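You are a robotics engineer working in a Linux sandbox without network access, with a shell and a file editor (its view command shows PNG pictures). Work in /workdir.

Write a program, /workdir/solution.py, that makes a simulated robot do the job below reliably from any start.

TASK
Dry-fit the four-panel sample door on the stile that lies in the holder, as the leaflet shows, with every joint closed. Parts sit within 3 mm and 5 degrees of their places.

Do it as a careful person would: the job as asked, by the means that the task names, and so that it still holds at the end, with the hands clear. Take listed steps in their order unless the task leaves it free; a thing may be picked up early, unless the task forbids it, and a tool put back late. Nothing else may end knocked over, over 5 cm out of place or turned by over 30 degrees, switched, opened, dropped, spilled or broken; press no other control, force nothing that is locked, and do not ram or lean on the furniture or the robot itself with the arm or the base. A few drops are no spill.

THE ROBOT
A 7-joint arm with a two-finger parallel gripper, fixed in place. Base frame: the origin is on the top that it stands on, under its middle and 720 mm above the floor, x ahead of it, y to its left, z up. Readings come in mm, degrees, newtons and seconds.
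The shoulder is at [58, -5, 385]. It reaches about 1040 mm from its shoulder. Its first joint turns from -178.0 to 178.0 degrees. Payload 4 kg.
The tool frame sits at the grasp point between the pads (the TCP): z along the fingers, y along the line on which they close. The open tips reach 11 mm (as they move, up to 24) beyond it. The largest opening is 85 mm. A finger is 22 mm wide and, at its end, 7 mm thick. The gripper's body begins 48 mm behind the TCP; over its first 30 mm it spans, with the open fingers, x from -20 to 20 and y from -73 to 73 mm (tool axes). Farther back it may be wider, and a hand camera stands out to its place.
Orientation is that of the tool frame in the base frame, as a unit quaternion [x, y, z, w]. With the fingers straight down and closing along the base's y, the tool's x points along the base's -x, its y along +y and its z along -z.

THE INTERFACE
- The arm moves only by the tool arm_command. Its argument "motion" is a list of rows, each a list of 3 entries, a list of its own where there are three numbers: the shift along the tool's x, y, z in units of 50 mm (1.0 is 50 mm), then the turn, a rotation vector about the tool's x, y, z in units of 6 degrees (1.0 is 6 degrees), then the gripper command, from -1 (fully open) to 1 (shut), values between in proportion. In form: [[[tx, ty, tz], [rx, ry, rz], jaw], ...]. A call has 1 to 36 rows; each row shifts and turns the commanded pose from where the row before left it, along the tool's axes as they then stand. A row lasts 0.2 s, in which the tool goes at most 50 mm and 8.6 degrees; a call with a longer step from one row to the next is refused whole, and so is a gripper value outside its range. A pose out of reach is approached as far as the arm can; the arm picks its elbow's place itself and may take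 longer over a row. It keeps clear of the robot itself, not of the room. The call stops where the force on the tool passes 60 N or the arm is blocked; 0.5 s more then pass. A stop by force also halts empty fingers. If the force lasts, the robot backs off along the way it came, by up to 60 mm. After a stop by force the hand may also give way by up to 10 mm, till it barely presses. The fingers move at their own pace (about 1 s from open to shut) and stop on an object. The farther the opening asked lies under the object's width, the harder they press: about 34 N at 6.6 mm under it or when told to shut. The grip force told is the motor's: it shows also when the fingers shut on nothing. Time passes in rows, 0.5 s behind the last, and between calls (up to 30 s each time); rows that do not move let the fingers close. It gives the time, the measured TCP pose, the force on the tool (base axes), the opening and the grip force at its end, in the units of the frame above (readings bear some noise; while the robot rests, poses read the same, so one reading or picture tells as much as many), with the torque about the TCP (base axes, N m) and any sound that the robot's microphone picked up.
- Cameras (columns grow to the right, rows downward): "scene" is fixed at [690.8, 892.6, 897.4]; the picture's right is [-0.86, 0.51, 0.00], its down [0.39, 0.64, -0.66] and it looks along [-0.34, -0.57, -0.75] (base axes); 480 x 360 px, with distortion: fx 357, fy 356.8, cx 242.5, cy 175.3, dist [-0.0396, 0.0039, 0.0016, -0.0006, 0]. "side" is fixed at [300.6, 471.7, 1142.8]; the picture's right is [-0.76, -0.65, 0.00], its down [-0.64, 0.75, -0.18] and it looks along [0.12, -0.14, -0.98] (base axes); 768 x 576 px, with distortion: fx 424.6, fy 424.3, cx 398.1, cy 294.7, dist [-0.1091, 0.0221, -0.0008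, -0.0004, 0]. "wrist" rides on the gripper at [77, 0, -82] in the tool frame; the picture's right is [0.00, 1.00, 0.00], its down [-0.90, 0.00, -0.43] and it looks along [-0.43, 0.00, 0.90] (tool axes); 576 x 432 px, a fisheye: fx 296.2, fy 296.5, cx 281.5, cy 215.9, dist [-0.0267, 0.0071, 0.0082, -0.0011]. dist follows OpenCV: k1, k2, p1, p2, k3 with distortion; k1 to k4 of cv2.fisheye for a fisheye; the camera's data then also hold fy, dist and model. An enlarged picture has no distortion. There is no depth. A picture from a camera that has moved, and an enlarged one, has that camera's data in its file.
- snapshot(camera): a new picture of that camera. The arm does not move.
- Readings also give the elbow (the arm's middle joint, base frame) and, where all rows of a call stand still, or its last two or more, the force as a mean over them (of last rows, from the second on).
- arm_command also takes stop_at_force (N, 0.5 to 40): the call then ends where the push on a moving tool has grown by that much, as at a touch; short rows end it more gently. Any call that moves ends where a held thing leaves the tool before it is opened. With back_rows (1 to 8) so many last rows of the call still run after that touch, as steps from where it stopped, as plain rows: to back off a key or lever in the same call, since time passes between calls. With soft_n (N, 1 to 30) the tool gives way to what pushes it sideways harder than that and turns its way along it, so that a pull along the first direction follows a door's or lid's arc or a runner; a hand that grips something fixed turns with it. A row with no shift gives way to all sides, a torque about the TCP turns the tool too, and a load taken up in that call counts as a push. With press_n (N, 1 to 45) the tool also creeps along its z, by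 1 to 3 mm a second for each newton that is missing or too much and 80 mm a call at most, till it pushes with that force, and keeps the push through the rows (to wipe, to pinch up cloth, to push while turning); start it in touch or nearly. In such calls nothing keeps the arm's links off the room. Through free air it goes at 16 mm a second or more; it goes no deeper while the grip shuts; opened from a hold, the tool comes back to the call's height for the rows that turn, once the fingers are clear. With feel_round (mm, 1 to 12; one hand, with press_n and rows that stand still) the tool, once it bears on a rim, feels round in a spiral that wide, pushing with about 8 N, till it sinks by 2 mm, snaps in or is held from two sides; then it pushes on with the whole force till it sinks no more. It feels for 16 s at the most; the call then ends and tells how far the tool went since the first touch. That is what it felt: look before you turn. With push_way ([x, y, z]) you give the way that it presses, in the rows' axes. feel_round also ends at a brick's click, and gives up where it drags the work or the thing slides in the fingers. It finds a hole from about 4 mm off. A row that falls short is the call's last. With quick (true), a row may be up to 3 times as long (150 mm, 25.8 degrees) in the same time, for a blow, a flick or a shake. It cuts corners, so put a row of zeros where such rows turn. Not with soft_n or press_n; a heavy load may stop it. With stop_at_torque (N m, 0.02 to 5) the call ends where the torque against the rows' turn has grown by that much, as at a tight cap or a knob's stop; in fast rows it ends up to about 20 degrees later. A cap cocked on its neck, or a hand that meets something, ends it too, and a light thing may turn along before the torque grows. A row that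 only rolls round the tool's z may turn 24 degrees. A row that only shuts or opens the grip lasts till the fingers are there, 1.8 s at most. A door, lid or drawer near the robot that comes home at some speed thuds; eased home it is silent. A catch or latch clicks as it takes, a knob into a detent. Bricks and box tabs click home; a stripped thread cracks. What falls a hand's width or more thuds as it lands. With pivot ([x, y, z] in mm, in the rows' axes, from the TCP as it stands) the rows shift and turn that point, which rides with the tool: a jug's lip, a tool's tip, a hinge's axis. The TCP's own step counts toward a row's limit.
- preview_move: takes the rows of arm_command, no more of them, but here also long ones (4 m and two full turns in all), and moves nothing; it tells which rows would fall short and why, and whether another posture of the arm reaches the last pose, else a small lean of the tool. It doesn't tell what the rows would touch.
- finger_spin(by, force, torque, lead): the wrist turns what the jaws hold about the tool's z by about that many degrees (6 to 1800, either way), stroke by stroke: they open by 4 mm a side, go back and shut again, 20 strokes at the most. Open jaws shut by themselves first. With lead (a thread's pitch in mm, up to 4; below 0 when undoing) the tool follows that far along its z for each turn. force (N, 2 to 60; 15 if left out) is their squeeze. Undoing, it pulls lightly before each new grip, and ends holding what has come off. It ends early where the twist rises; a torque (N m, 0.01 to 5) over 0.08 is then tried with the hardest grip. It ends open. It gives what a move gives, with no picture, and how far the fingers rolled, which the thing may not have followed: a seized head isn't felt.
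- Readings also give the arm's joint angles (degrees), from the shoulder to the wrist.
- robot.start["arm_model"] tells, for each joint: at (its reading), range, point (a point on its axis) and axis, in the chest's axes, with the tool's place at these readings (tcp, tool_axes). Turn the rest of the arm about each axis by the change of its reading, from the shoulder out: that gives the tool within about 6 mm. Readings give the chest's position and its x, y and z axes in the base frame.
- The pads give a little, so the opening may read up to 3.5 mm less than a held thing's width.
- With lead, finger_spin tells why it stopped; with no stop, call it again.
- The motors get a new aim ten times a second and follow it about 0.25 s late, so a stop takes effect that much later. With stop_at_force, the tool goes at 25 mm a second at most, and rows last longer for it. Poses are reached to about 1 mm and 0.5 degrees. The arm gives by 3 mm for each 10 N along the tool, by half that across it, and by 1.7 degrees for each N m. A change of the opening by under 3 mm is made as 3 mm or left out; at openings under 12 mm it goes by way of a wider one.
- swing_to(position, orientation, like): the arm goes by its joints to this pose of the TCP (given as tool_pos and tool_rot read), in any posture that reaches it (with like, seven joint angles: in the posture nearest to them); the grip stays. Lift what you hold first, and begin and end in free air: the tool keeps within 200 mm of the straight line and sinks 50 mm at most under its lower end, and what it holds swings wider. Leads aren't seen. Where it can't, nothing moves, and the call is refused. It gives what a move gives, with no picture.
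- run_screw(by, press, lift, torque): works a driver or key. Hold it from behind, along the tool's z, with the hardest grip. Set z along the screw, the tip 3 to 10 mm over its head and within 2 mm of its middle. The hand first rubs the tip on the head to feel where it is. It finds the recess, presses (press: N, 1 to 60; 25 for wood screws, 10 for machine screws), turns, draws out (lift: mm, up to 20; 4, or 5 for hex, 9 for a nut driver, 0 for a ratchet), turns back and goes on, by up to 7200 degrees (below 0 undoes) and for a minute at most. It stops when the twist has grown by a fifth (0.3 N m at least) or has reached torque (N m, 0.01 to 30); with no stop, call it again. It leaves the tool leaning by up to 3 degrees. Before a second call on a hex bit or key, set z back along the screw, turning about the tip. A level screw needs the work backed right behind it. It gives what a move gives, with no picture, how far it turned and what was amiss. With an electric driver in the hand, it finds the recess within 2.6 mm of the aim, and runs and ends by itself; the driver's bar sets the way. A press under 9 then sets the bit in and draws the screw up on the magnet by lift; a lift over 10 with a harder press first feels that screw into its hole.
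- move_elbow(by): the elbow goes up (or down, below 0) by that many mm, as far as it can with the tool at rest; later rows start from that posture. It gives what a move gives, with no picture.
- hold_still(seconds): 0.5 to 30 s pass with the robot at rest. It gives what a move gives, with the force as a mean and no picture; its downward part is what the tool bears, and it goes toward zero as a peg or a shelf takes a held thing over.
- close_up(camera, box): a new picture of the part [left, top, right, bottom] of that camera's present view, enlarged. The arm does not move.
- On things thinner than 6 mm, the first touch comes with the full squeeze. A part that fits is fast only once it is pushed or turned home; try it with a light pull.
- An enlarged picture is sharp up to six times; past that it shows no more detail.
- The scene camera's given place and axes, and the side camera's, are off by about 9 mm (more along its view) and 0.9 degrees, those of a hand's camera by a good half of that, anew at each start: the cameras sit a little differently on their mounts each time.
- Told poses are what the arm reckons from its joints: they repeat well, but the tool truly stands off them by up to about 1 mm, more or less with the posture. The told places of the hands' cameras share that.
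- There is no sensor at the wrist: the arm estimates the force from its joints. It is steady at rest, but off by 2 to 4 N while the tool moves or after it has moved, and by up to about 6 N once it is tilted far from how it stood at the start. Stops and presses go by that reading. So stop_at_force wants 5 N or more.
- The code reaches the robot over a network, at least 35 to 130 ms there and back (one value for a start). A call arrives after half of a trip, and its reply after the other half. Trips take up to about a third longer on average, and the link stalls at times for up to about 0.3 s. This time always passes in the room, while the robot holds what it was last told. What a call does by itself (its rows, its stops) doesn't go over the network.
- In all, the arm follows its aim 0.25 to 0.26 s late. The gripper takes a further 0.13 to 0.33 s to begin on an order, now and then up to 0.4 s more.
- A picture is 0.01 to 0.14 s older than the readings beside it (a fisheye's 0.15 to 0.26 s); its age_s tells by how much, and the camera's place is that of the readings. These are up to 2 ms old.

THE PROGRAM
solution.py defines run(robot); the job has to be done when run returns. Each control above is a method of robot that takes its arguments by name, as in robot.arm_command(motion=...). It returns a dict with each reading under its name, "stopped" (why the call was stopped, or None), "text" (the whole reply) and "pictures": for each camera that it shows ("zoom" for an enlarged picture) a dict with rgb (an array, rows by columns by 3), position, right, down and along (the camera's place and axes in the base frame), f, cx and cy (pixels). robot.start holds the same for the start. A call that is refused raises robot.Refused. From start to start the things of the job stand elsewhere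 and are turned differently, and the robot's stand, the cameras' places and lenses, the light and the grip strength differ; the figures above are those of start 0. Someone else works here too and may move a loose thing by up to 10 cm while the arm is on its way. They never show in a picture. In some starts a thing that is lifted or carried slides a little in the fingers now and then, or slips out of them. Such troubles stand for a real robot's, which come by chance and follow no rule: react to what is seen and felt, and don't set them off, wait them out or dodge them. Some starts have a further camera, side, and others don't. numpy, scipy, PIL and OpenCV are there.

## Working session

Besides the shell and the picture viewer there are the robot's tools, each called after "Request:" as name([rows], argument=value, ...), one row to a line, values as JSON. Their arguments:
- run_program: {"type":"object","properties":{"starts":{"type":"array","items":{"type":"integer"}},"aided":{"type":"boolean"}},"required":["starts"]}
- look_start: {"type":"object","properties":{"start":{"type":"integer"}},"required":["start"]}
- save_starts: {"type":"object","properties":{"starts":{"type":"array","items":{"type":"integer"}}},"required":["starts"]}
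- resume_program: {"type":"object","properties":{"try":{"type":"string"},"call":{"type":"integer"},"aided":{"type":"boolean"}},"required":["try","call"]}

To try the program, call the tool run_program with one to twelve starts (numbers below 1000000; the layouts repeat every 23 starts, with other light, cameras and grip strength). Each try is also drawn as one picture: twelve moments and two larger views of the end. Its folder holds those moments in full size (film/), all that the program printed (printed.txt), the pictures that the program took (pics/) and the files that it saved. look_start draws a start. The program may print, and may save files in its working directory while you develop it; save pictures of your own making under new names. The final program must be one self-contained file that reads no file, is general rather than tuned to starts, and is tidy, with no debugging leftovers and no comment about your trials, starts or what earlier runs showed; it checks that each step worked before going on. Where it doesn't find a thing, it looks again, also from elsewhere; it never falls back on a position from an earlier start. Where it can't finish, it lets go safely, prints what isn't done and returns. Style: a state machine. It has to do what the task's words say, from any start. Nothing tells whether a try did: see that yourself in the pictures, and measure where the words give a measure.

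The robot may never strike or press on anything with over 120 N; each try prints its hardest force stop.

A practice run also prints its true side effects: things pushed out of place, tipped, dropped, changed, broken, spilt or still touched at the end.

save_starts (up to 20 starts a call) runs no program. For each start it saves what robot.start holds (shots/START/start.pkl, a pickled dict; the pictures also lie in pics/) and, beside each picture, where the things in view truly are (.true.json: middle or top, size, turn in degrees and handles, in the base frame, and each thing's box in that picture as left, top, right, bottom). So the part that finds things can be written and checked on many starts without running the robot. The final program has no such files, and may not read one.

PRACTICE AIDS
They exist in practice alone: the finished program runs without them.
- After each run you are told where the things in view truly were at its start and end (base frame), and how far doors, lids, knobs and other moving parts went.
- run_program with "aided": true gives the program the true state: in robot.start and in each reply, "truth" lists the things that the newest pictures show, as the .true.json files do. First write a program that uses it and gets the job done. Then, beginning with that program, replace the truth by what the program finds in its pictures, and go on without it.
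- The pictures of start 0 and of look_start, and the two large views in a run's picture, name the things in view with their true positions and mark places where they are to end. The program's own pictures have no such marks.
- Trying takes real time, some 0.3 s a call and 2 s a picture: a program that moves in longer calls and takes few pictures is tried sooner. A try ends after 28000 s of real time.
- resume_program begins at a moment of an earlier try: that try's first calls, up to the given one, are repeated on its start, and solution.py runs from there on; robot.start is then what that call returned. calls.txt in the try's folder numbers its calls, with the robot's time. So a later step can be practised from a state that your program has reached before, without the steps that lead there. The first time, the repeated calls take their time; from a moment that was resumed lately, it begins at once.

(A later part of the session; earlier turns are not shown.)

```bash
cd /workdir; cat src/h_job.py
```

```text
# ----------------------------------------------------------------------------
# The job
# ----------------------------------------------------------------------------

State = enum.Enum("State", "FIND_DOOR CALIBRATE SURVEY HUNT CHOOSE MAKE_ROOM DRAG APPROACH GRASP CARRY ALIGN ENTER "
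                           "LOWER RELEASE INSPECT PRESS PARK SET_DOWN RECOVER GIVE_UP CLEAR END")


class Job:
    """The state machine: each state is the method of that name and returns the next state."""

    HAND_HEIGHT = 245.0     # of the empty hand over the bench while it travels
    CLEAR_HEIGHT = 325.0    # and where it may swing freely
    CARRY_HEIGHT = 65.0     # least height of a carried part
    HOVER = 22.0            # of a part over its first opening
    OPEN_JOINT = 1.8        # a joint that gapes by more is pressed home
    NUDGES = ((0, 0), (0, 0), (0, 1), (0, -1), (0.9, 0), (-0.9, 0),     # offsets along and across the door to try,
              (0, 0), (0, 1.8), (0, -1.8), (2, 0), (-2, 0))             # in turn, where a part does not go in
    LOOKOUTS = ((0, -40), (-90, 110), (80, -130), (40, 40))
    MOST_TRIES = 30

    def __init__(self, robot):
        self.robot = robot
        self.arm = Arm(robot)
        self.bench = Bench()
        self.part = self.plan = self.steering = None
        self.felt_gap = np.inf
        self.tries = collections.Counter()

    def run(self):
        state = State.FIND_DOOR
        while state is not State.END:
            if self.count(state) > self.MOST_TRIES and state not in (State.GIVE_UP, State.CLEAR):
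                state = State.GIVE_UP
            note("==", state.name, self.part.name if self.part else "", self.arm.reply["t"], self.arm.reply["joint angles"])
            try:
                state = getattr(self, state.name.lower())()
            except (Trouble, self.robot.Refused) as trouble:
                print(f"{state.name}: {trouble}")
                state = {State.GIVE_UP: State.CLEAR, State.CLEAR: State.END}.get(state, State.RECOVER)
        left = ", ".join(part.name for part in self.bench.loose())
        print(f"Not done, still to fit: {left}." if left else "The door is fitted, with every joint closed.")

    def count(self, event):
        """How often this has now happened with the present part."""
        self.tries[event, self.part] += 1
        return self.tries[event, self.part]

    def carrying(self):
        return self.part is not None and self.part.held is not None

    # -- getting about and looking

    def hand_points(self):
        return hand_shape(round(self.arm.opening)).points

    def travel(self, goal, step=30.0):
        """Go up, over everything on the way and down to the goal; a carried part stays as low as it can."""
        arm, body = self.arm, self.hand_points()
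        arm.anchors = {}
        if self.carrying():
            relief, floor = Relief(self.bench.things(self.part)), self.CARRY_HEIGHT
            body = np.vstack([body, apply(self.part.held, self.part.shape.points)])
            way = [arm.aim] + arm.way_to(at_height(goal, arm.aim[2, 3]), 0.8 * step, 5.5)
        else:
            relief, floor = Relief(self.bench.things()), self.HAND_HEIGHT
            if arm.far_from(self.aloft(goal), 30):
                arm.move(self.aloft(arm.aim), step=step)
                arm.swing(self.aloft(goal))
            way = [arm.aim] + arm.way_to(goal, 0.9 * step, 7.5)
        heights = np.array([tool[2, 3] + relief.lift(apply(tool, body), floor) for tool in way])
        heights = np.maximum(heights, np.r_[heights[1:], 0])
        heights = np.maximum.accumulate(heights) if self.carrying() else np.maximum(heights, np.r_[0, heights[:-1]])
        arm.move(*map(arm.eased, map(at_height, way, heights)), goal, step=step, turn=8)
        arm.raise_elbow()

    def aloft(self, tool):
        """The pose raised, if need be, to where the hand may swing freely."""
        tops = [apply(pose, shape.corners())[:, 2].max() for shape, pose in self.bench.things()]
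        height = max(self.CLEAR_HEIGHT, max(tops) + 60)
        return self.arm.eased(raised(tool, max(height - apply(tool, self.hand_points())[:, 2].min(), 0)))

    def rise(self):
        """Take the empty hand up, well clear of everything, and the arm to its usual posture."""
        self.arm.move(self.aloft(self.arm.aim))
        if self.arm.far_from(self.arm.aim):
            self.arm.swing(self.arm.aim)

    def look_from(self, *tools):
        """Go to the first of these poses that is well within reach, and stay over the things there."""
        relief = Relief(self.bench.things())
        tools = [raised(tool, relief.lift(apply(tool, self.hand_points()))) for tool in tools]
        tool = max(tools, key=lambda tool: min(self.arm.room(tool), 10))
        if self.arm.room(tool) < 0:
            return False
        self.travel(tool, step=45)
        return True

    def overlook(self, points):
        """Pictures of the bench round some points, from high up."""
        arm, views = self.arm, []
        for point in points:
            yaws = [arm.bearing(point) + turn for turn in (0, -45, 45, -90, 90)]
            if self.look_from(*(arm.looking_at(apply(spin(z=yaw), (40, 0, 0)) + (*point[:2], 0), yaw, lean, 500, 25 - lean)
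                                for yaw in yaws for lean in (12, 20, 28, 2, -8))):
                views.append(arm.snapshot())
        return views

    def look_round(self, point, radius):
        """Enlarged pictures of a place from all the sides that the arm can get to."""
        arm, views = self.arm, []
        for turn, leans in ((-90, (-3, 8, 18)), (0, (-3, 8, 18)), (0, (35, 25)), (90, (-3, 8, 18))):
            yaw = arm.bearing(point) + turn
            if self.look_from(*(arm.looking_at(point, yaw, lean, 370, 8 + max(lean - 20, 0)) for lean in leans)):
                views.append(arm.close_up(point + radius * np.vstack([np.eye(3), -np.eye(3)])))
        return views

    def measure(self, views, shape, guess, spread, *without, pivot=(0, 0, 0)):
        """Fit a shape among the other things."""
        fit = Fit(views, shape, guess, spread, self.bench.near(apply(guess, pivot), *without), pivot)
        note("   fit", between(guess, fit.pose).round(2), "sup", fit.support.round(2), "seen", fit.seen.round(),
             "score", round(fit.score, 2), fit=fit)
        return fit

    def anchor(self, camera, views, shape, pose, spread, *without, pivot):
        """Shift a camera, till the hand next travels, so that it shows a thing where that is taken to be."""
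        if self.carrying():
            without += (self.part,)
            for view in views:
                view.blockers.append((self.part.shape, view.hand @ self.part.held, 0.6))
        fit = self.measure(views, shape, pose, spread, *without, pivot=pivot)
        if fit.score < 0.6 or fit.count < 30:
            return False
        self.arm.anchors[camera] = pose @ inverse(fit.pose)
        for view in views:
            view.pose = self.arm.anchors[camera] @ view.pose
        return True

    # -- finding things

    def find_door(self):
        """Look for the holder in the fixed picture, or else all round with the hand camera."""
        if self.count("door") == 1:
            views = [self.arm.snapshot("scene")]
        else:
            views = self.overlook([apply(spin(z=yaw), (420, 0, 0)) for yaw in (-60, -20, 20, 60)])
        for _, holder in Survey(views).candidates(HOLDER_OUTLINE, 3):
            views = self.overlook([apply(holder, (x, 0, 0)) for x in (-120, 120)])
            if self.bench.find_door(views, holder[:3, 3]):
                return State.CALIBRATE
        return State.FIND_DOOR if self.tries["door", None] < 3 else State.GIVE_UP

    def calibrate(self):
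        """Find how the hand camera sits, and the door's exact place, from six views of its ends."""
        arm, bench = self.arm, self.bench
        sightings = []
        for x, turn, lean, distance in ((180, -80, 10, 230), (180, 0, 25, 420), (180, 80, 10, 330),
                                        (-170, 80, 10, 330), (-170, 0, -15, 420), (-170, -80, 10, 330)):
            point = apply(bench.door, (x, 0, 20))
            yaw = arm.bearing(point) + turn
            if self.look_from(*(arm.looking_at(point, yaw, lean + extra, distance) for extra in (0, -12, 12, -24))):
                sightings.append((arm.close_up(apply(bench.door, slab(120, 30, 0, 20, x))), (x, 0, 20)))
        guesses = [Fit([view], STILE_IN_HOLDER, bench.door, (5, 5, 5, 0.8, 0.8, 0.8), pivot=pivot).pose
                   for view, pivot in sightings]
        for spread in ((2, 0.6), (1.2, 0.2)):
            fits = [self.measure([view], STILE, guess, np.repeat(spread, 3), STILE, pivot=pivot)
                    for (view, pivot), guess in zip(sightings, guesses)]
            mount, door, agreeing = calibrate([fit for fit in fits if min(fit.score, fit.support[0]) > 0.7], bench.door)
            note("mount", twist_of(mount).round(2), "door", twist_of(door).round(2), agreeing)
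            guesses = [door] * len(sightings)
            for view, _ in sightings:
                view.pose = view.told @ mount
        if agreeing < 4:
            return State.FIND_DOOR
        arm.mounts["wrist"], bench.door, bench.calibrated = mount, door, True
        return State.SURVEY

    def survey(self):
        """Find the loose parts; each time that one stays missing, look from elsewhere."""
        x, y = self.LOOKOUTS[(self.tries[State.SURVEY, self.part] - 1) % len(self.LOOKOUTS)]
        views = self.overlook([apply(self.bench.door, (x + along, y, 0)) for along in (-380, -170, 0, 170, 380)])
        note("survey", job=self, views=views)
        self.bench.find_loose_parts(views)
        note([(p.name, None if p.pose is None else twist_of(p.pose).round(1).tolist()) for p in self.bench.loose()])
        if "scene" not in self.arm.mounts:
            self.calibrate_scene()
        return State.HUNT if any(part.pose is None for part in self.bench.loose()) else State.CHOOSE

    def calibrate_scene(self):
        """Find how the fixed camera sits, from the things that the hand camera has found."""
        arm, door = self.arm, self.bench.door
        things, view = assembly(self.bench.things(ROBOT_PLATE, LEAFLET), 4.0), arm.snapshot("scene")
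        eye = view.told[:3, 3]
        fit = Fit([view], things, np.eye(4), (9, 9, 9, 0.9, 0.9, 0.9), pivot=eye)
        note("scene coarse", fit.score, fit.count)
        views = [arm.close_up(apply(fit.pose @ door, slab(220, 200, -30, 60, x, -30)), 0, "scene")
                 for x in (-330, -110, 110, 330)]
        for spread in (5, 3):
            fit = Fit(views, things, fit.pose, np.repeat((spread, spread / 15), 3), pivot=eye)
        note("scene", twist_of(inverse(view.told) @ inverse(fit.pose) @ view.told), fit.score, fit.count)
        if fit.score > 0.65:
            arm.mounts["scene"] = inverse(view.told) @ inverse(fit.pose) @ view.told

    def hunt(self):
        """Find the parts that have fallen, wherever and however they lie; the largest first."""
        bench = self.bench
        for part in sorted(bench.loose(), key=lambda part: -part.shape.high.prod()):
            searched = []
            while part.pose is None and len(searched) < 3:
                guesses = bench.guess_fallen(part, bench.survey, 1, searched=searched)
                if not guesses:
                    break
                searched.append(guesses[0][:3, 3])
                views = self.look_round(searched[-1], part.shape.high.max() + 45)
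                note("hunt", part.name, twist_of(guesses[0]).round(), job=self, views=views)
                bench.find_fallen(part, views, searched[-1])
        return State.CHOOSE

    def choose(self):
        """Take up a part of the leaflet's next step that the hand can get at; first what lies astray."""
        loose = self.bench.loose()
        if not loose:
            return State.CLEAR
        due = [part for part in loose if part.step == loose[0].step]
        if any(part.pose is None for part in due) and self.count("missing") < 3:
            return State.SURVEY
        pairs = [(part, piece) for part in due for piece in loose
                 if piece.shape is part.shape and piece.pose is not None]
        for part, piece in sorted(pairs, key=lambda pair: (not pair[1].astray, pair[1].step)):
            part.change_places(piece)
            plan = Planner(self.arm, self.bench, part).plan()
            if plan:
                self.part, self.plan, part.pose = part, plan, plan.source
                return State.APPROACH
            note("no plan", part.name, twist_of(part.pose).round())
            part.change_places(piece)
        self.part = due[0]
        if self.count("stuck") > (10 if pairs else 3):
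            return State.GIVE_UP
        if pairs and self.tries["stuck", self.part] % 2 == 0:
            self.part = pairs[self.tries["stuck", self.part] // 2 % len(pairs)][1]
            return State.MAKE_ROOM
        for _, piece in pairs:
            piece.pose = None
        return State.SURVEY

    def make_room(self):
        """The hand can't get at the part: put a neighbour somewhere else, if there is one."""
        bench, stuck = self.bench, self.part
        blocked = [(stuck.shape, stuck.pose)]
        for other in bench.in_the_way(stuck, bench.way_in(stuck), 0) + bench.in_the_way(stuck, blocked, 30):
            plan = Planner(self.arm, bench, other).removal(blocked + bench.way_in(stuck)[:1])
            if plan and self.count(other) < 3:
                self.part, self.plan, other.pose = other, plan, plan.source
                return State.APPROACH
        return State.DRAG

    def drag(self):
        """Slide the part under the shut finger tips to where it lies freer."""
        part, arm = self.part, self.arm
        way = Planner(arm, self.bench, part).dragging()
        if way:
            start, end = way
            note("drag", twist_of(start).round(), twist_of(end).round())
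            arm.set_jaw(0)
            self.travel(raised(start, 25))
            arm.follow([raised(start, -12)], step=5, stop_at_force=7)
            note("touched", arm.pose[2, 3] - start[2, 3], arm.force, arm.stopped)
            arm.follow([raised(arm.aim, -1.5)], rest=1)
            note("pressed", arm.pose[2, 3] - start[2, 3], arm.force, arm.stopped)
            arm.follow([at_height(end, arm.aim[2, 3])], step=5, stop_at_force=15)
            note("dragged", between(end, arm.pose), arm.force, arm.stopped)
            arm.move(raised(arm.aim, 50), step=10)
        part.pose, part.astray = None, True
        return State.SURVEY

    def not_there(self):
        """The part is not where it was thought to be."""
        self.part.pose = None
        self.part.astray |= self.count("not there") > 2
        return State.SURVEY

    # -- picking up

    def approach(self):
        """Look at the part from over its grip."""
        part, arm, plan = self.part, self.arm, self.plan
< truncated lines 290-321 >
...n (75, 60))
        arm.move(arm.eased(at_height(far, max(arm.aim[2, 3], far[2, 3]))))
        arm.move(far, near, step=10, stop_at_force=1.5 * Steering.TOUCH)
        view = arm.close_up(apply(part.pose, part.shape.points))
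        fit = self.measure([view], part.shape, part.pose, self.spread_of_rest((1, 1, 0.7, 0.3, 0.2, 0.5)), part)
        if fit.score < 0.6:
            return self.not_there()
        part.pose = fit.pose
        tool = part.pose @ offset
        arm.follow([withdrawn(tool, 50), tool], step=10, stop_at_force=Steering.TOUCH)
        if norm(between(tool, arm.pose)[:3]) > 5:
            note("MET", between(tool, arm.pose).round(1), arm.force, arm.stopped)
            raise Trouble("the hand met something on its way down")
        arm.follow([raised(arm.aim, 1.5)] * bool(arm.stopped), rest=0)
        arm.grip(0)
        note("opening", arm.opening, "force", arm.force, "off", between(tool, arm.pose).round(2))
        if not plan.grip.holds(arm.opening):
            raise Trouble("the grip missed")
        part.held = shift(y=plan.aside) @ inverse(arm.pose) @ part.pose
        if not self.look_in_hand(1.0 if part.astray else 0.3):
            part.held = None
            raise Trouble("the part is not in the fingers as it should be")
        arm.move(raised(arm.aim, 35), step=5, stop_at_force=20)
        part.failures.pop()
        return State.CARRY

    def look_in_hand(self, slide=1.0):
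        """Find how the part sits in the fingers, where it may have slid or swung; False if it doesn't show."""
        part, arm, grip = self.part, self.arm, self.plan.grip
        view = arm.close_up(apply(arm.pose @ part.held, part.shape.points), 18)
        tool = view.hand
        closing, plumb = np.eye(3)[grip.axis], np.abs((tool @ part.held)[2, :3])
        spread = np.r_[np.maximum(2 - 0.8 * closing, 4 * plumb), 2.5 * closing + (1 - closing) * (0.7 - 0.3 * plumb)]
        spread = np.minimum(spread, np.maximum(slide * spread, (1.2, 1.2, 1.2, 0.6, 0.6, 0.6)))
        pivot = apply(inverse(part.held), (0, 0, 5))
        fits = []
        for swing, sag in ((0, 0), (0, 10), (7, 4), (-7, 4), (15, 4), (-15, 4), (0, 20), (25, 4), (-25, 4)):
            guess = raised(tool @ shift(z=5) @ spin(y=swing) @ shift(z=-5) @ part.held, -sag)
            fits.append(self.measure([view], part.shape, guess, spread, part, pivot=pivot))
            if fits[-1].score > 0.72:
                break
        fit = max(fits, key=lambda fit: fit.score)
        if fit.score < 0.58:
            return False
        if "scene" in arm.anchors:
            both = self.measure([view] + self.scene_views(fit.pose), part.shape, fit.pose, (1.5, 1, 1.5, 0.7, 1, 0.4), part)
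            fit = both if both.score > min(0.72, fit.score - 0.05) else fit
        part.pose, part.held = fit.pose, inverse(tool) @ fit.pose
        note("   in hand", twist_of(grip.pose @ part.held).round(2))
        return True

    def scene_views(self, pose, below=0.0):
        """Enlarged pictures from the fixed camera of the part in some pose, and of what is round and below it."""
        corners = apply(pose, self.part.shape.corners() * 1.1)
        halves = [corners[:4], corners[4:]] if self.part.kind == "stile" else [corners]
        return [self.arm.close_up(np.vstack([half, half - (0, 0, below)]), 6, "scene") for half in halves]

    # -- carrying and fitting

    def gates(self):
        """The heights over its place at which the part has to find an opening."""
        return {"seat": self.part.gates, "slot": [SLOT_TOP - SLOT_FLOOR], "spot": []}[self.plan.place.kind]

    def clear_height(self):
        return self.part.clear if self.plan.place.kind == "seat" else sum(self.gates())

    def hover(self):
        """The tool pose that holds the part a little above all that is at its place."""
        return raised(self.plan.place.target, self.clear_height() + self.HOVER) @ inverse(self.part.held)

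    def carry(self):
        self.travel(self.hover())
        return State.ALIGN

    def rail_views(self):
        """Pictures of the tops of the rails: the one ahead of the hand, or for the top stile all three."""
        part, arm, hover = self.part, self.arm, self.hover()
        camera, views = hover @ arm.camera, []
        rails = sorted(self.bench.rails(), key=lambda rail: norm(rail.pose[:2, 3] - camera[:2, 3]))
        if part.kind != "stile":
            rails = [max((rail for rail in rails if abs(rail.seat[0, 3] - part.seat[0, 3]) < 120),
                         key=lambda rail: (rail.pose[:3, 3] - hover[:3, 3]) @ hover[:3, 0])]
        for rail in rails:
            if part.kind == "stile":
                top = apply(rail.pose, (0, 0, 80))
                rays = [camera[:3, :3] @ (side * 0.4, -0.12, 1) for side in (-1, 1)]
                tools = [shift(*(top - camera[:3, 3] - ray * (top[2] - camera[2, 3]) / ray[2])) @ hover
                         for ray in rays]
                arm.move(max(tools, key=lambda tool: min(arm.room(tool), 10)), rest=2)
            views.append(arm.close_up(apply(rail.pose, slab(RAIL_WIDTH[rail.size], THICK, 50, 94))))
        if part.kind == "stile":
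            arm.move(hover)
        return views

    def sight_place(self):
        """Set both cameras right on what the part is to go into; False if neither shows it."""
        part, arm, bench, place = self.part, self.arm, self.bench, self.plan.place
        mouth = place.site[:3, 3] + (0, 0, self.gates()[0])
        if place.kind == "slot":
            shape, pose, same = STAND, bench.fixtures[STAND], [STAND]
            views = [arm.close_up(apply(place.site, slab(150, 130, -12, 8)))]
        elif part.kind == "rail":
            shape, pose, same = STILE, bench.door, [STILE]
            views = [arm.close_up(mouth + apply(spin(z=yaw_of(pose)), slab(RAIL_WIDTH[part.size] + 50, THICK, -10, 10)))]
        else:
            shape, pose, same, views = RAIL_TOPS, bench.door, bench.rails(), self.rail_views()
        yaw = 0.7 if place.kind == "slot" else 0.3 if part.kind == "stile" else 0.05
        spread, pivot = (1.5, 1.5, 0.6, 0.1, 0.05, yaw), apply(inverse(pose), mouth)
        self.anchor("wrist", views, shape, pose, spread, *same, pivot=pivot)
        if "scene" in arm.mounts:
            views = self.scene_views(raised(place.target, self.gates()[0] + 25), 55)
            self.anchor("scene", views, shape, pose, spread, *same, pivot=pivot)
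        return bool(arm.anchors)

    def align(self):
        """See the part and its place with the hand turned as it now is, and square the part up over it."""
        part, place = self.part, self.plan.place
        self.arm.anchors = {}
        if not self.look_in_hand():
            return State.SET_DOWN
        if place.kind != "spot":
            if self.sight_place():
                self.look_in_hand()
            elif self.count("unseen") > 3:
                return State.SET_DOWN
        nudge = self.NUDGES[self.tries["blocked", part] % len(self.NUDGES)]
        self.steering = Steering(self.arm, part, self.plan.grip, place, nudge)
        self.steering.square_up(self.clear_height() + 12)
        return State.ENTER

    def enter(self):
        """Ease the part through its openings; where it is held up, lift it and start anew."""
        steering = self.steering
        for gate in self.gates():
            entered = steering.ease_in(gate)
            if entered and self.part.kind != "rail":
                self.look_in_hand(0.5)
                entered = steering.higher_end() < gate - (1.0 if "scene" in self.arm.anchors else 0.0)
                note("   higher end", round(steering.higher_end() - gate, 2), steering.misfit())
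            if not entered:
                note("BLOCKED at", steering.misfit().round(2), gate, self.arm.force)
                self.arm.follow([raised(self.arm.aim, self.clear_height() + self.HOVER - steering.height())], step=4)
                return State.ALIGN if self.count("blocked") % len(self.NUDGES) else State.PARK
        return State.LOWER

    def lower(self):
        self.steering.aside *= self.part.tenoned
        self.steering.lower(self.plan.short, 12 if self.plan.place.kind == "seat" else 7)
        return State.RELEASE

    def let_go(self):
        arm = self.arm
        arm.follow([at_height(arm.aim, arm.pose[2, 3])], rest=0)
        arm.grip(min(self.plan.grip.width + 16, Arm.FULL_OPENING))
        self.part.pose, self.part.held = arm.pose @ self.part.held, None
        self.part.astray = True
        arm.move(withdrawn(arm.aim, 60), step=10)

    def release(self):
        self.let_go()
        return State.INSPECT if self.plan.place.kind == "seat" else State.CHOOSE

    # -- checking

    def find_in_door(self):
        """The pose of the part at or over its seat, if it shows there."""
        part, arm, bench = self.part, self.arm, self.bench
        seat = part.pose = bench.door @ part.seat
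        shape, same = (STILE, [STILE]) if part.kind == "rail" else (FRAME, [STILE, *bench.rails()])
        region = np.vstack([apply(seat, part.shape.corners() * 1.2), apply(bench.door, [(part.seat[0, 3], 0, 10)])])
        views = []
        for sides, leans in (((90, -90, 0, 180), (20, 10, 30)), ((-90, 90), (-30, -20, -8)), ((-55, -125), (-30, -8))):
            if not self.look_from(*(arm.looking_at(seat[:3, 3], yaw_of(seat) + side, lean, 300, 5)
                                    for side in sides for lean in leans)):
                continue
            shots = {"wrist": [arm.close_up(region)]}
            if "scene" in arm.mounts:
                shots["scene"] = self.scene_views(seat, 25)
            for camera, new in shots.items():
                if self.anchor(camera, new, shape, bench.door, (1, 1, 0.7, 0.1, 0.05, 0.05), *same, pivot=part.seat[:3, 3]):
                    views += new
            best = None
            for rise in np.arange(0, part.clear + 6, 12) if len(views) > 1 else ():
                fit = self.measure(views, part.shape, raised(seat, rise), (1, 0.7, 4, 0.4, 1, 0.3), part)
                best = fit if best is None or fit.score > best.score else best
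                if best.score > 0.85:
                    break
            if best and best.score > 0.75 and best.covariance[2, 2] < 0.1:
                return part.pose_in(best)
        return None

    def inspect(self):
        """See that the part is home; else press it there, take it anew or go looking for it."""
        part = self.part
        part.pose, seat = self.find_in_door(), self.bench.door @ part.seat
        if part.pose is None:
            return State.SURVEY
        ends = apply(inverse(seat) @ part.pose, [(side * part.shape.high[0], 0, 0) for side in (-1, 1)])
        gap, felt, self.felt_gap = max(ends[:, 2].max(), -2 - ends[:, 2].min()), self.felt_gap, np.inf
        note("gap", ends[:, 2].round(1), "" if felt > 99 else round(felt, 1))
        if opposed(part.pose, seat):
            return State.CHOOSE
        if (gap < self.OPEN_JOINT and part.kind != "stile") or (felt < self.OPEN_JOINT and gap < GROOVE_DEPTH):
            part.fitted, part.pose = True, self.bench.door @ part.seat
            return State.CHOOSE
        if gap < part.gates[-1] - 2 and self.count("open joint") % 4:
            return State.PRESS
        return State.CHOOSE

    def press(self):
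        """Push the part home with the shut fingers: the stile over both ends, the others toward their higher end."""
        part, half = self.part, self.part.shape.high[0]
        spots = {"stile": (RAIL_PLACE["wide"], RAIL_PLACE["narrow"]), "rail": (0,)}
        self.felt_gap = max(map(self.push_at, spots.get(part.kind, [np.clip(part.pose[2, 0] * half, -0.6, 0.6) * half])))
        return State.INSPECT

    def push_at(self, x):
        """Push on a point of the part's top; gives how high over its seat the fingers then feel it."""
        part, arm = self.part, self.arm
        top = part.shape.high[2]
        point = apply(part.pose, (x, 0, top))
        home = (self.bench.door @ part.seat)[2, 3] + top
        planner = Planner(arm, self.bench, part)
        tools = list(filter(planner.is_free, planner.touches((*point[:2], home))))
        if not tools:
            return np.inf
        tool = max(tools, key=lambda tool: min(arm.room(tool), 10))
        arm.set_jaw(0)
        self.travel(raised(tool, point[2] - home + 15))
        arm.follow([raised(tool, -12)], step=5, stop_at_force=20)
        gap = arm.pose[2, 3] - tool[2, 3]
        note("felt", x, gap, tilt_of(tool), arm.force, arm.stopped)
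        arm.move(raised(arm.aim, 40), step=10)
        return gap

    # -- when something goes wrong

    def park(self):
        """Put a part that will not go in down somewhere, so as to take it anew."""
        part, grip = self.part, self.plan.grip
        plan = Planner(self.arm, self.bench, part).parking(Grip(0, inverse(part.held), grip.axis, grip.width))
        if plan:
            self.plan = dataclasses.replace(self.plan, place=plan.place, short=0.0)
        return State.CARRY

    def set_down(self):
        """Lower the part, turned as it is, onto the barest spot within reach, and let go."""
        part, arm = self.part, self.arm
        corners = apply(arm.aim @ part.held, part.shape.corners())
        reach = (corners.max(0) - corners.min(0)) / 2
        for _, site in sorted(self.bench.free_spots((*[norm(reach[:2]) / 2] * 2, 0)), key=lambda spot: spot[0]):
            tool = shift(*(site[:3, 3] - corners.mean(0) + (0, 0, reach[2]))) @ arm.aim
            if arm.room(tool, raised(tool, 250)) > 2 and clearance(hand_shape(85), tool, self.bench.things(part)) > 5:
                self.travel(raised(tool, 45))
                break
        arm.follow([at_height(arm.aim, 0)], step=5, stop_at_force=8)
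        self.let_go()
        part.pose = None
        return State.SURVEY

    def recover(self):
        """Back off; carry on if the part is still in the fingers, else see where things now are."""
        part, arm = self.part, self.arm
        arm.wait(1.5)
        if self.carrying() and self.plan.grip.holds(arm.opening):
            arm.follow([raised(arm.aim, 25)], step=5, stop_at_force=25)
            return State.CARRY if self.count("hitch") % 4 else State.SET_DOWN
        over_seat = self.carrying() and norm((self.bench.door @ part.seat - arm.pose @ part.held)[:2, 3]) < 25
        if self.carrying():
            part.pose, part.held, part.astray = None, None, True
        if self.plan is not None:
            arm.grip(self.plan.opening)
        arm.follow([arm.eased(withdrawn(arm.aim, 40))], step=10)
        self.rise()
        if not self.bench.calibrated:
            return State.FIND_DOOR
        return State.INSPECT if over_seat else State.SURVEY

    def give_up(self):
        if self.carrying():
            self.set_down()
        return State.CLEAR

    def clear(self):
        """Take the hand well clear of the door."""
        self.rise()
        return State.END


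def run(robot):
    Job(robot).run()
```

```bash
cd /workdir; sed -n 284,325p src/h_job.py; cat src/f_plan.py src/g_steer.py
```

```text
    # -- picking up

    def approach(self):
        """Look at the part from over its grip."""
        part, arm, plan = self.part, self.arm, self.plan
        note("plan", round(plan.cost, 1), twist_of(plan.grip.pose).round(), plan.grip.axis, plan.grip.width, "open", plan.opening, "aside", plan.aside, "short", plan.short,
             plan.place.kind, twist_of(plan.place.target).round(), "tilts", tilt_of(part.pose @ plan.grip.pose), tilt_of(plan.place.target @ plan.grip.pose))
        arm.set_jaw(plan.opening)
        tool = part.pose @ plan.grip.pose
        above = raised(tool, {"rail": 75, "stile": 335}.get(part.kind, 150))
        if part.kind != "rail" and tilt_of(tool) < 31:
            above = shift(*(0.7 * (part.pose[:3, 3] - apply(above, HAND_CAMERA))[:2])) @ above
        part.failures.append(tool)
        if not self.look_from(above, raised(tool, 150), raised(tool, 70), tool @ shift(z=-150), tool @ shift(z=-90)):
            raise Trouble("the part is out of reach")
        view = arm.close_up(apply(part.pose, part.shape.points), 14)
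        fit = self.measure([view], part.shape, part.pose, self.spread_of_rest((3, 3, 1.5, 0.7, 0.3, 1.5)), part)
        if fit.score < 0.6 or fit.support[:3][fit.seen[:3] > 6].min(initial=1) < 0.4:
            return self.not_there()
        part.pose = fit.pose
        if opposed(part.pose_in(fit), fit.pose) and self.count("turned round") % 3:
            part.pose = fit.pose @ spin(z=180)
            part.failures.pop()
            return State.CHOOSE
        return State.GRASP

    def spread_of_rest(self, upright):
        """How far off the part's pose may be; given for a part that stands upright."""
        if self.part.astray:
            return np.repeat(0.6 * np.reshape(upright, (2, 3)).max(1), 3)
        return upright

    def grasp(self):
        """Look once more from near by, take the part and lift it."""
        part, arm, plan = self.part, self.arm, self.plan
        offset = plan.grip.pose @ shift(y=plan.aside)
        far, near = (withdrawn(part.pose @ offset, by) for by in (75, 60))
        arm.move(arm.eased(at_height(far, max(arm.aim[2, 3], far[2, 3]))))
        arm.move(far, near, step=10, stop_at_force=1.5 * Steering.TOUCH)
        view = arm.close_up(apply(part.pose, part.shape.points))
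        fit = self.measure([view], part.shape, part.pose, self.spread_of_rest((1, 1, 0.7, 0.3, 0.2, 0.5)), part)


# ----------------------------------------------------------------------------
# Planning: a grip that takes a part to its seat, or to a place on the way there
# ----------------------------------------------------------------------------

@dataclasses.dataclass
class Plan:
    cost: float
    grip: Grip
    place: Place
    short: float = 0.0          # how far above the place the hand has to let go
    source: np.ndarray = None   # the pose of the part that the grip refers to
    opening: float = 0.0        # of the hand as it comes down
    aside: float = 0.0          # how far off centre it comes down


class Planner:
    """Searches the grips of a part, and the places where it could be put down and taken anew."""

    MOST_TILT = 63.0
    MOST_STOPS = 3

    def __init__(self, arm, bench, part):
        self.arm, self.bench, self.part = arm, bench, part
        self.things = bench.things(part) + [(ROBOT_POSTS, np.eye(4))]
        self.onward, self.route, self.entry = map(functools.cache, (self.onward, self.route, self.entry))
        self.fitting_grips, self.any_grips, self.slight_grips = (
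            sorted(grips, key=cost_of) for grips in (part.fitting_grips(), part.any_grips(), part.slight_grips()))

    def places(self):
        return self.bench.parking_places(self.part)

    def plan(self):
        """The first leg of the way with the fewest stops from where the part is to its seat."""
        if self.bench.in_the_way(self.part, self.bench.way_in(self.part), 0):
            return None
        here = Place(0, "here", self.part.pose, np.eye(4))
        return next(filter(None, (self.route(here, stops) for stops in range(self.MOST_STOPS + 1))), None)

    def parking(self, grip):
        """Where to put the part down from the grip in which it is."""
        return next(filter(None, (self.onward(grip, stops) for stops in (1, 2))), None)

    def route(self, place, stops):
        """The best way to take the part from a place, if its seat is to come after so many stops."""
        grips = self.any_grips + self.slight_grips * (place.kind == "here") if stops else self.fitting_grips
        best = None
        for grip, twin in itertools.product(grips, range(len(self.part.twins))):
            if best and grip.cost >= (best.grip.cost + 4 if stops else best.cost):
                break
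            source = place.target @ self.part.twins[twin]
            if not self.within_reach(source @ grip.pose) or (stops and not self.entry(place, twin, grip)):
                continue
            onward = self.onward(grip, stops)
            if onward and (not best or onward.cost < best.cost) and self.entry(place, twin, grip):
                cost, opening, aside = self.entry(place, twin, grip)
                if not best or onward.cost + cost < best.cost:
                    best = Plan(onward.cost + cost, grip, onward.place, onward.short, source, opening, aside)
        return best

    def entry(self, place, twin, grip):
        """(cost, opening, how far off centre) with which the hand gets round the part, if it does."""
        source = place.target @ self.part.twins[twin]
        if self.part.has_failed(source @ grip.pose):
            return None
        options = [(abs(aside), grip.opening(2 * abs(aside)), aside) for aside in (0, 4, -4, 9, -9)]
        if place.kind == "here":
            options += [(12, min(grip.width + 5 + 2 * abs(aside), Arm.FULL_OPENING), aside) for aside in (0, 3, -3)]
        for cost, opening, aside in options:
            cost += self.hand_cost(source, grip, opening, aside, least_gap=1)
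            if cost < np.inf:
                return cost, opening, aside
        return None

    def onward(self, grip, stops):
        """The best place for a part in this grip, if the seat is to come after so many stops."""
        plans = self.stopovers(grip, stops) if stops else self.seatings(grip)
        return min(itertools.islice(plans, 4), key=cost_of, default=None)

    def seatings(self, grip):
        for place in self.bench.seats(self.part):
            if self.arm.room(raised(place.target, self.part.clear + 30) @ grip.pose) < 2:
                continue
            for short in range(0, 40, 3) if self.part.step in (3, 4) else (0,):
                cost = grip.cost + short + self.hand_cost(raised(place.target, short), grip, grip.opening())
                if cost < np.inf:
                    yield Plan(cost, grip, place, short)
                    break

    def stopovers(self, grip, stops):
        for place in self.places:
            rest = self.within_reach(place.target @ grip.pose) and self.route(place, stops - 1)
            cost = self.hand_cost(place.target, grip, grip.opening()) if rest else np.inf
            if cost < np.inf:
                yield Plan(grip.cost + place.cost + cost + rest.cost, grip, place)

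    def removal(self, blocked):
        """A leg that takes the part well out of the way of some (shape, pose) things."""
        self.places = [place for place in self.places if clearance(self.part.shape, place.target, blocked, 70) == 70]
        return self.route(Place(0, "here", self.part.pose, np.eye(4)), 1)

    def touches(self, point):
        """Tool poses in which the shut fingers stand on a point."""
        for lean, side in itertools.product((0, 12, 24, -12), (0, 180, 90, -90)):
            tips = shift(*point) @ shift(z=11 * np.sin(np.radians(abs(lean))))
            yield tips @ hand_down(yaw_of(self.bench.door) + side, lean) @ shift(z=-finger_reach(0))

    def is_free(self, tool):
        return self.within_reach(tool) and clearance(hand_shape(0), tool, self.things) > 3

    def dragging(self):
        """The tool poses between which the shut fingers would slide the part to where it can be taken."""
        slides = sorted((slide for share in (0, 0.4, -0.4, 0.75, -0.75) for slide in self.slides(share)),
                        key=operator.itemgetter(0))
        promising = (slide for slide in slides[:250] if self.can_take(slide[1]))
        for _, _, start, end in itertools.chain(promising, slides[:40]):
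            for tool in self.touches(start):
                way = [shift(*step) @ tool for step in np.linspace(0, end - start, 7)]
                if all(map(self.is_free, way)):
                    return way[0], way[-1]
        return None

    def slides(self, share):
        """(cost, final pose, start, end) for a finger that drags the part by a point along its top."""
        shape, half = self.part.shape, self.part.shape.high.max()
        along = half * self.part.pose[:3, shape.high.argmax()]
        plumb = self.part.pose[:3, 3] + share * along + np.outer(np.arange(half, -1, -1), (0, 0, 1))
        start = plumb[shape.holds(apply(inverse(self.part.pose), plumb)).argmax()]
        if not any(map(self.is_free, self.touches(start))):
            return
        things = self.bench.near(start, self.part, within=600)
        least = min(clearance(shape, self.part.pose, things), 0) - 2.5
        for yaw in yaw_of(self.bench.door) + np.arange(0, 360, 15):
            step = apply(spin(z=yaw), (20, 0, 0))
            pose, tip = self.part.pose, start
            for length in range(20, 300, 20):
                ahead = np.sign(share) * np.hypot(share, 1) * half * pose[:3, shape.high.argmax()]
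                turn = np.degrees(np.cross(ahead, step)[2] / max(ahead @ ahead, 1))
                pose, tip = shift(*(tip + step)) @ spin(z=turn) @ shift(*-tip) @ pose, tip + step
                room = clearance(shape, pose, things, 45)
                if room < least or not self.bench.is_safe(pose):
                    break
                if length >= 40:
                    yield length / 12 - room + 12 * abs(share), pose, start, tip

    def can_take(self, pose):
        """Whether the hand would get round the part with ease, if it lay so."""
        return any(self.hand_cost(pose @ twin, grip, grip.opening(8)) < np.inf
                   for grip in self.any_grips[:24] for twin in self.part.twins)

    def within_reach(self, tool):
        return (tilt_of(tool) < self.MOST_TILT and abs(tool[2, 1]) < 0.7
                and self.arm.room(tool, withdrawn(tool, 60), raised(tool, 140)) > 2)

    def hand_cost(self, pose, grip, opening, aside=0.0, least_gap=3.0):
        """How tight it is for the hand at a part with this pose; infinite if it can't get there."""
        tool = pose @ grip.pose @ shift(y=aside)
        if not self.within_reach(tool):
            return np.inf
        opened, shut = hand_shape(round(opening)), hand_shape(round(grip.width))
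        if min(apply(tool, np.vstack(hand.solids))[:, 2].min() for hand in (opened, shut)) < 1:
            return np.inf
        limb = np.vstack([self.arm.forearm(tool), apply(tool, np.outer((0, -90, -180, -270), (0, 0, 1)))])
        distances = [shape.distance(apply(inverse(place), limb)) for shape, place in self.things]
        if min(distance[:4].min() for distance in distances) < 55:
            return np.inf
        things = [thing for thing, distance in zip(self.things, distances) if distance.min() < 130]
        gap = clearance(shut, tool, things, 5.0)
        for stand in (withdrawn(tool, back) for back in (0, 20, 55)):
            gap = clearance(opened, stand, things, gap)
            if gap < least_gap or clearance(opened, stand, [(self.part.shape, pose)], 2.0) < 1:
                return np.inf
        return (1.5 * max(4 - gap, 0) + 0.4 * max(20 - self.arm.room(tool, raised(tool, 70)), 0)
                + (max(tilt_of(tool) - 30, 0) / 12) ** 2)


# ----------------------------------------------------------------------------
# Steering a held part into its place
# ----------------------------------------------------------------------------

class Steering:
    """Takes a held part down over a place, and learns on the way by how much the arm misses."""

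    TOUCH = 10.0        # N: ends a move that should meet nothing
    DEPTH = 3.6         # how far a part is eased into an opening

    def __init__(self, arm, part, grip, place, aside):
        self.arm, self.part, self.grip, self.place, self.aside = arm, part, grip, place, np.array(aside)
        self.half_length = np.abs(place.rest[0, :3]) @ part.shape.high
        self.trim = self.last_trim = np.zeros(6)

    def misfit(self):
        """The twist from the place to the held part, taken at its foot."""
        return between(self.place.site, self.arm.pose @ self.part.held @ inverse(self.place.rest))

    def height(self):
        return self.misfit()[2]

    def higher_end(self):
        misfit = self.misfit()
        return misfit[2] + np.radians(abs(misfit[4])) * self.half_length

    def steer(self, height, gain=(0.5, 0.5, 0.3, 0, 0, 0), **options):
        """Take the part's foot to a height over the place; gives what is missing."""
        goal = np.r_[self.aside, height, 0, 0, 0]
        tool = self.place.site @ from_twist(goal + self.trim) @ self.place.rest @ inverse(self.part.held)
        self.arm.follow([tool], step=6, turn=1.5, rest=2, **options)
        if not self.grip.holds(self.arm.opening):
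            raise Trouble("the part slipped out")
        error = goal - self.misfit()
        self.last_trim, self.trim = self.trim, np.clip(self.trim + np.multiply(gain, error), -2, 2)
        note("      steer", goal[:3].round(1), error.round(2), self.arm.force.round(1))
        return error

    def sink(self, height, **options):
        self.steer(height, (0.3, 0.3, 0, 0, 0, 0), **options)

    def square_up(self, height):
        """Turn the part in free air until it stands as it should."""
        slack = np.array([0.5, 1.5, 1]) * np.r_[1, [min(np.degrees(0.35 / self.half_length), 0.4)] * 2]
        for count in range(14):
            error = self.steer(height, (0.5,) * 6)
            if (np.abs(error[3:]) < slack * (1 + count / 14)).all():
                self.trim[3:] = self.last_trim[3:]
                break

    def ease_in(self, gate):
        """Line the part up just over an opening and ease it in; False if the hand is held up."""
        if self.height() > gate + 14:
            self.steer(gate + 8, stop_at_force=self.TOUCH)
            if self.arm.stopped:
                return False
        height = min(self.height(), gate + 8)
        for count in range(8):
            height = max(height - 2.5, min(height, gate + 2.2) - 0.1)
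            error = self.steer(height)
            if height < gate + 2.4 and norm(error[:2]) < 0.3 + 0.04 * count:
                break
        self.trim[:2] = self.last_trim[:2]
        self.sink(gate - 0.8)
        self.sink(gate - self.DEPTH)
        return not self.arm.stopped and self.height() < gate - self.DEPTH / 2

    def lower(self, short, force):
        """Go down until the part bears with this force, or is that far short of its place."""
        for height in np.r_[np.arange(self.height() - 30, short + 8, -30), short or -3.5]:
            self.sink(height, stop_at_force=force)
            if self.arm.stopped:
                break
        note("seated at", self.misfit().round(2), self.arm.force, self.arm.stopped)
```

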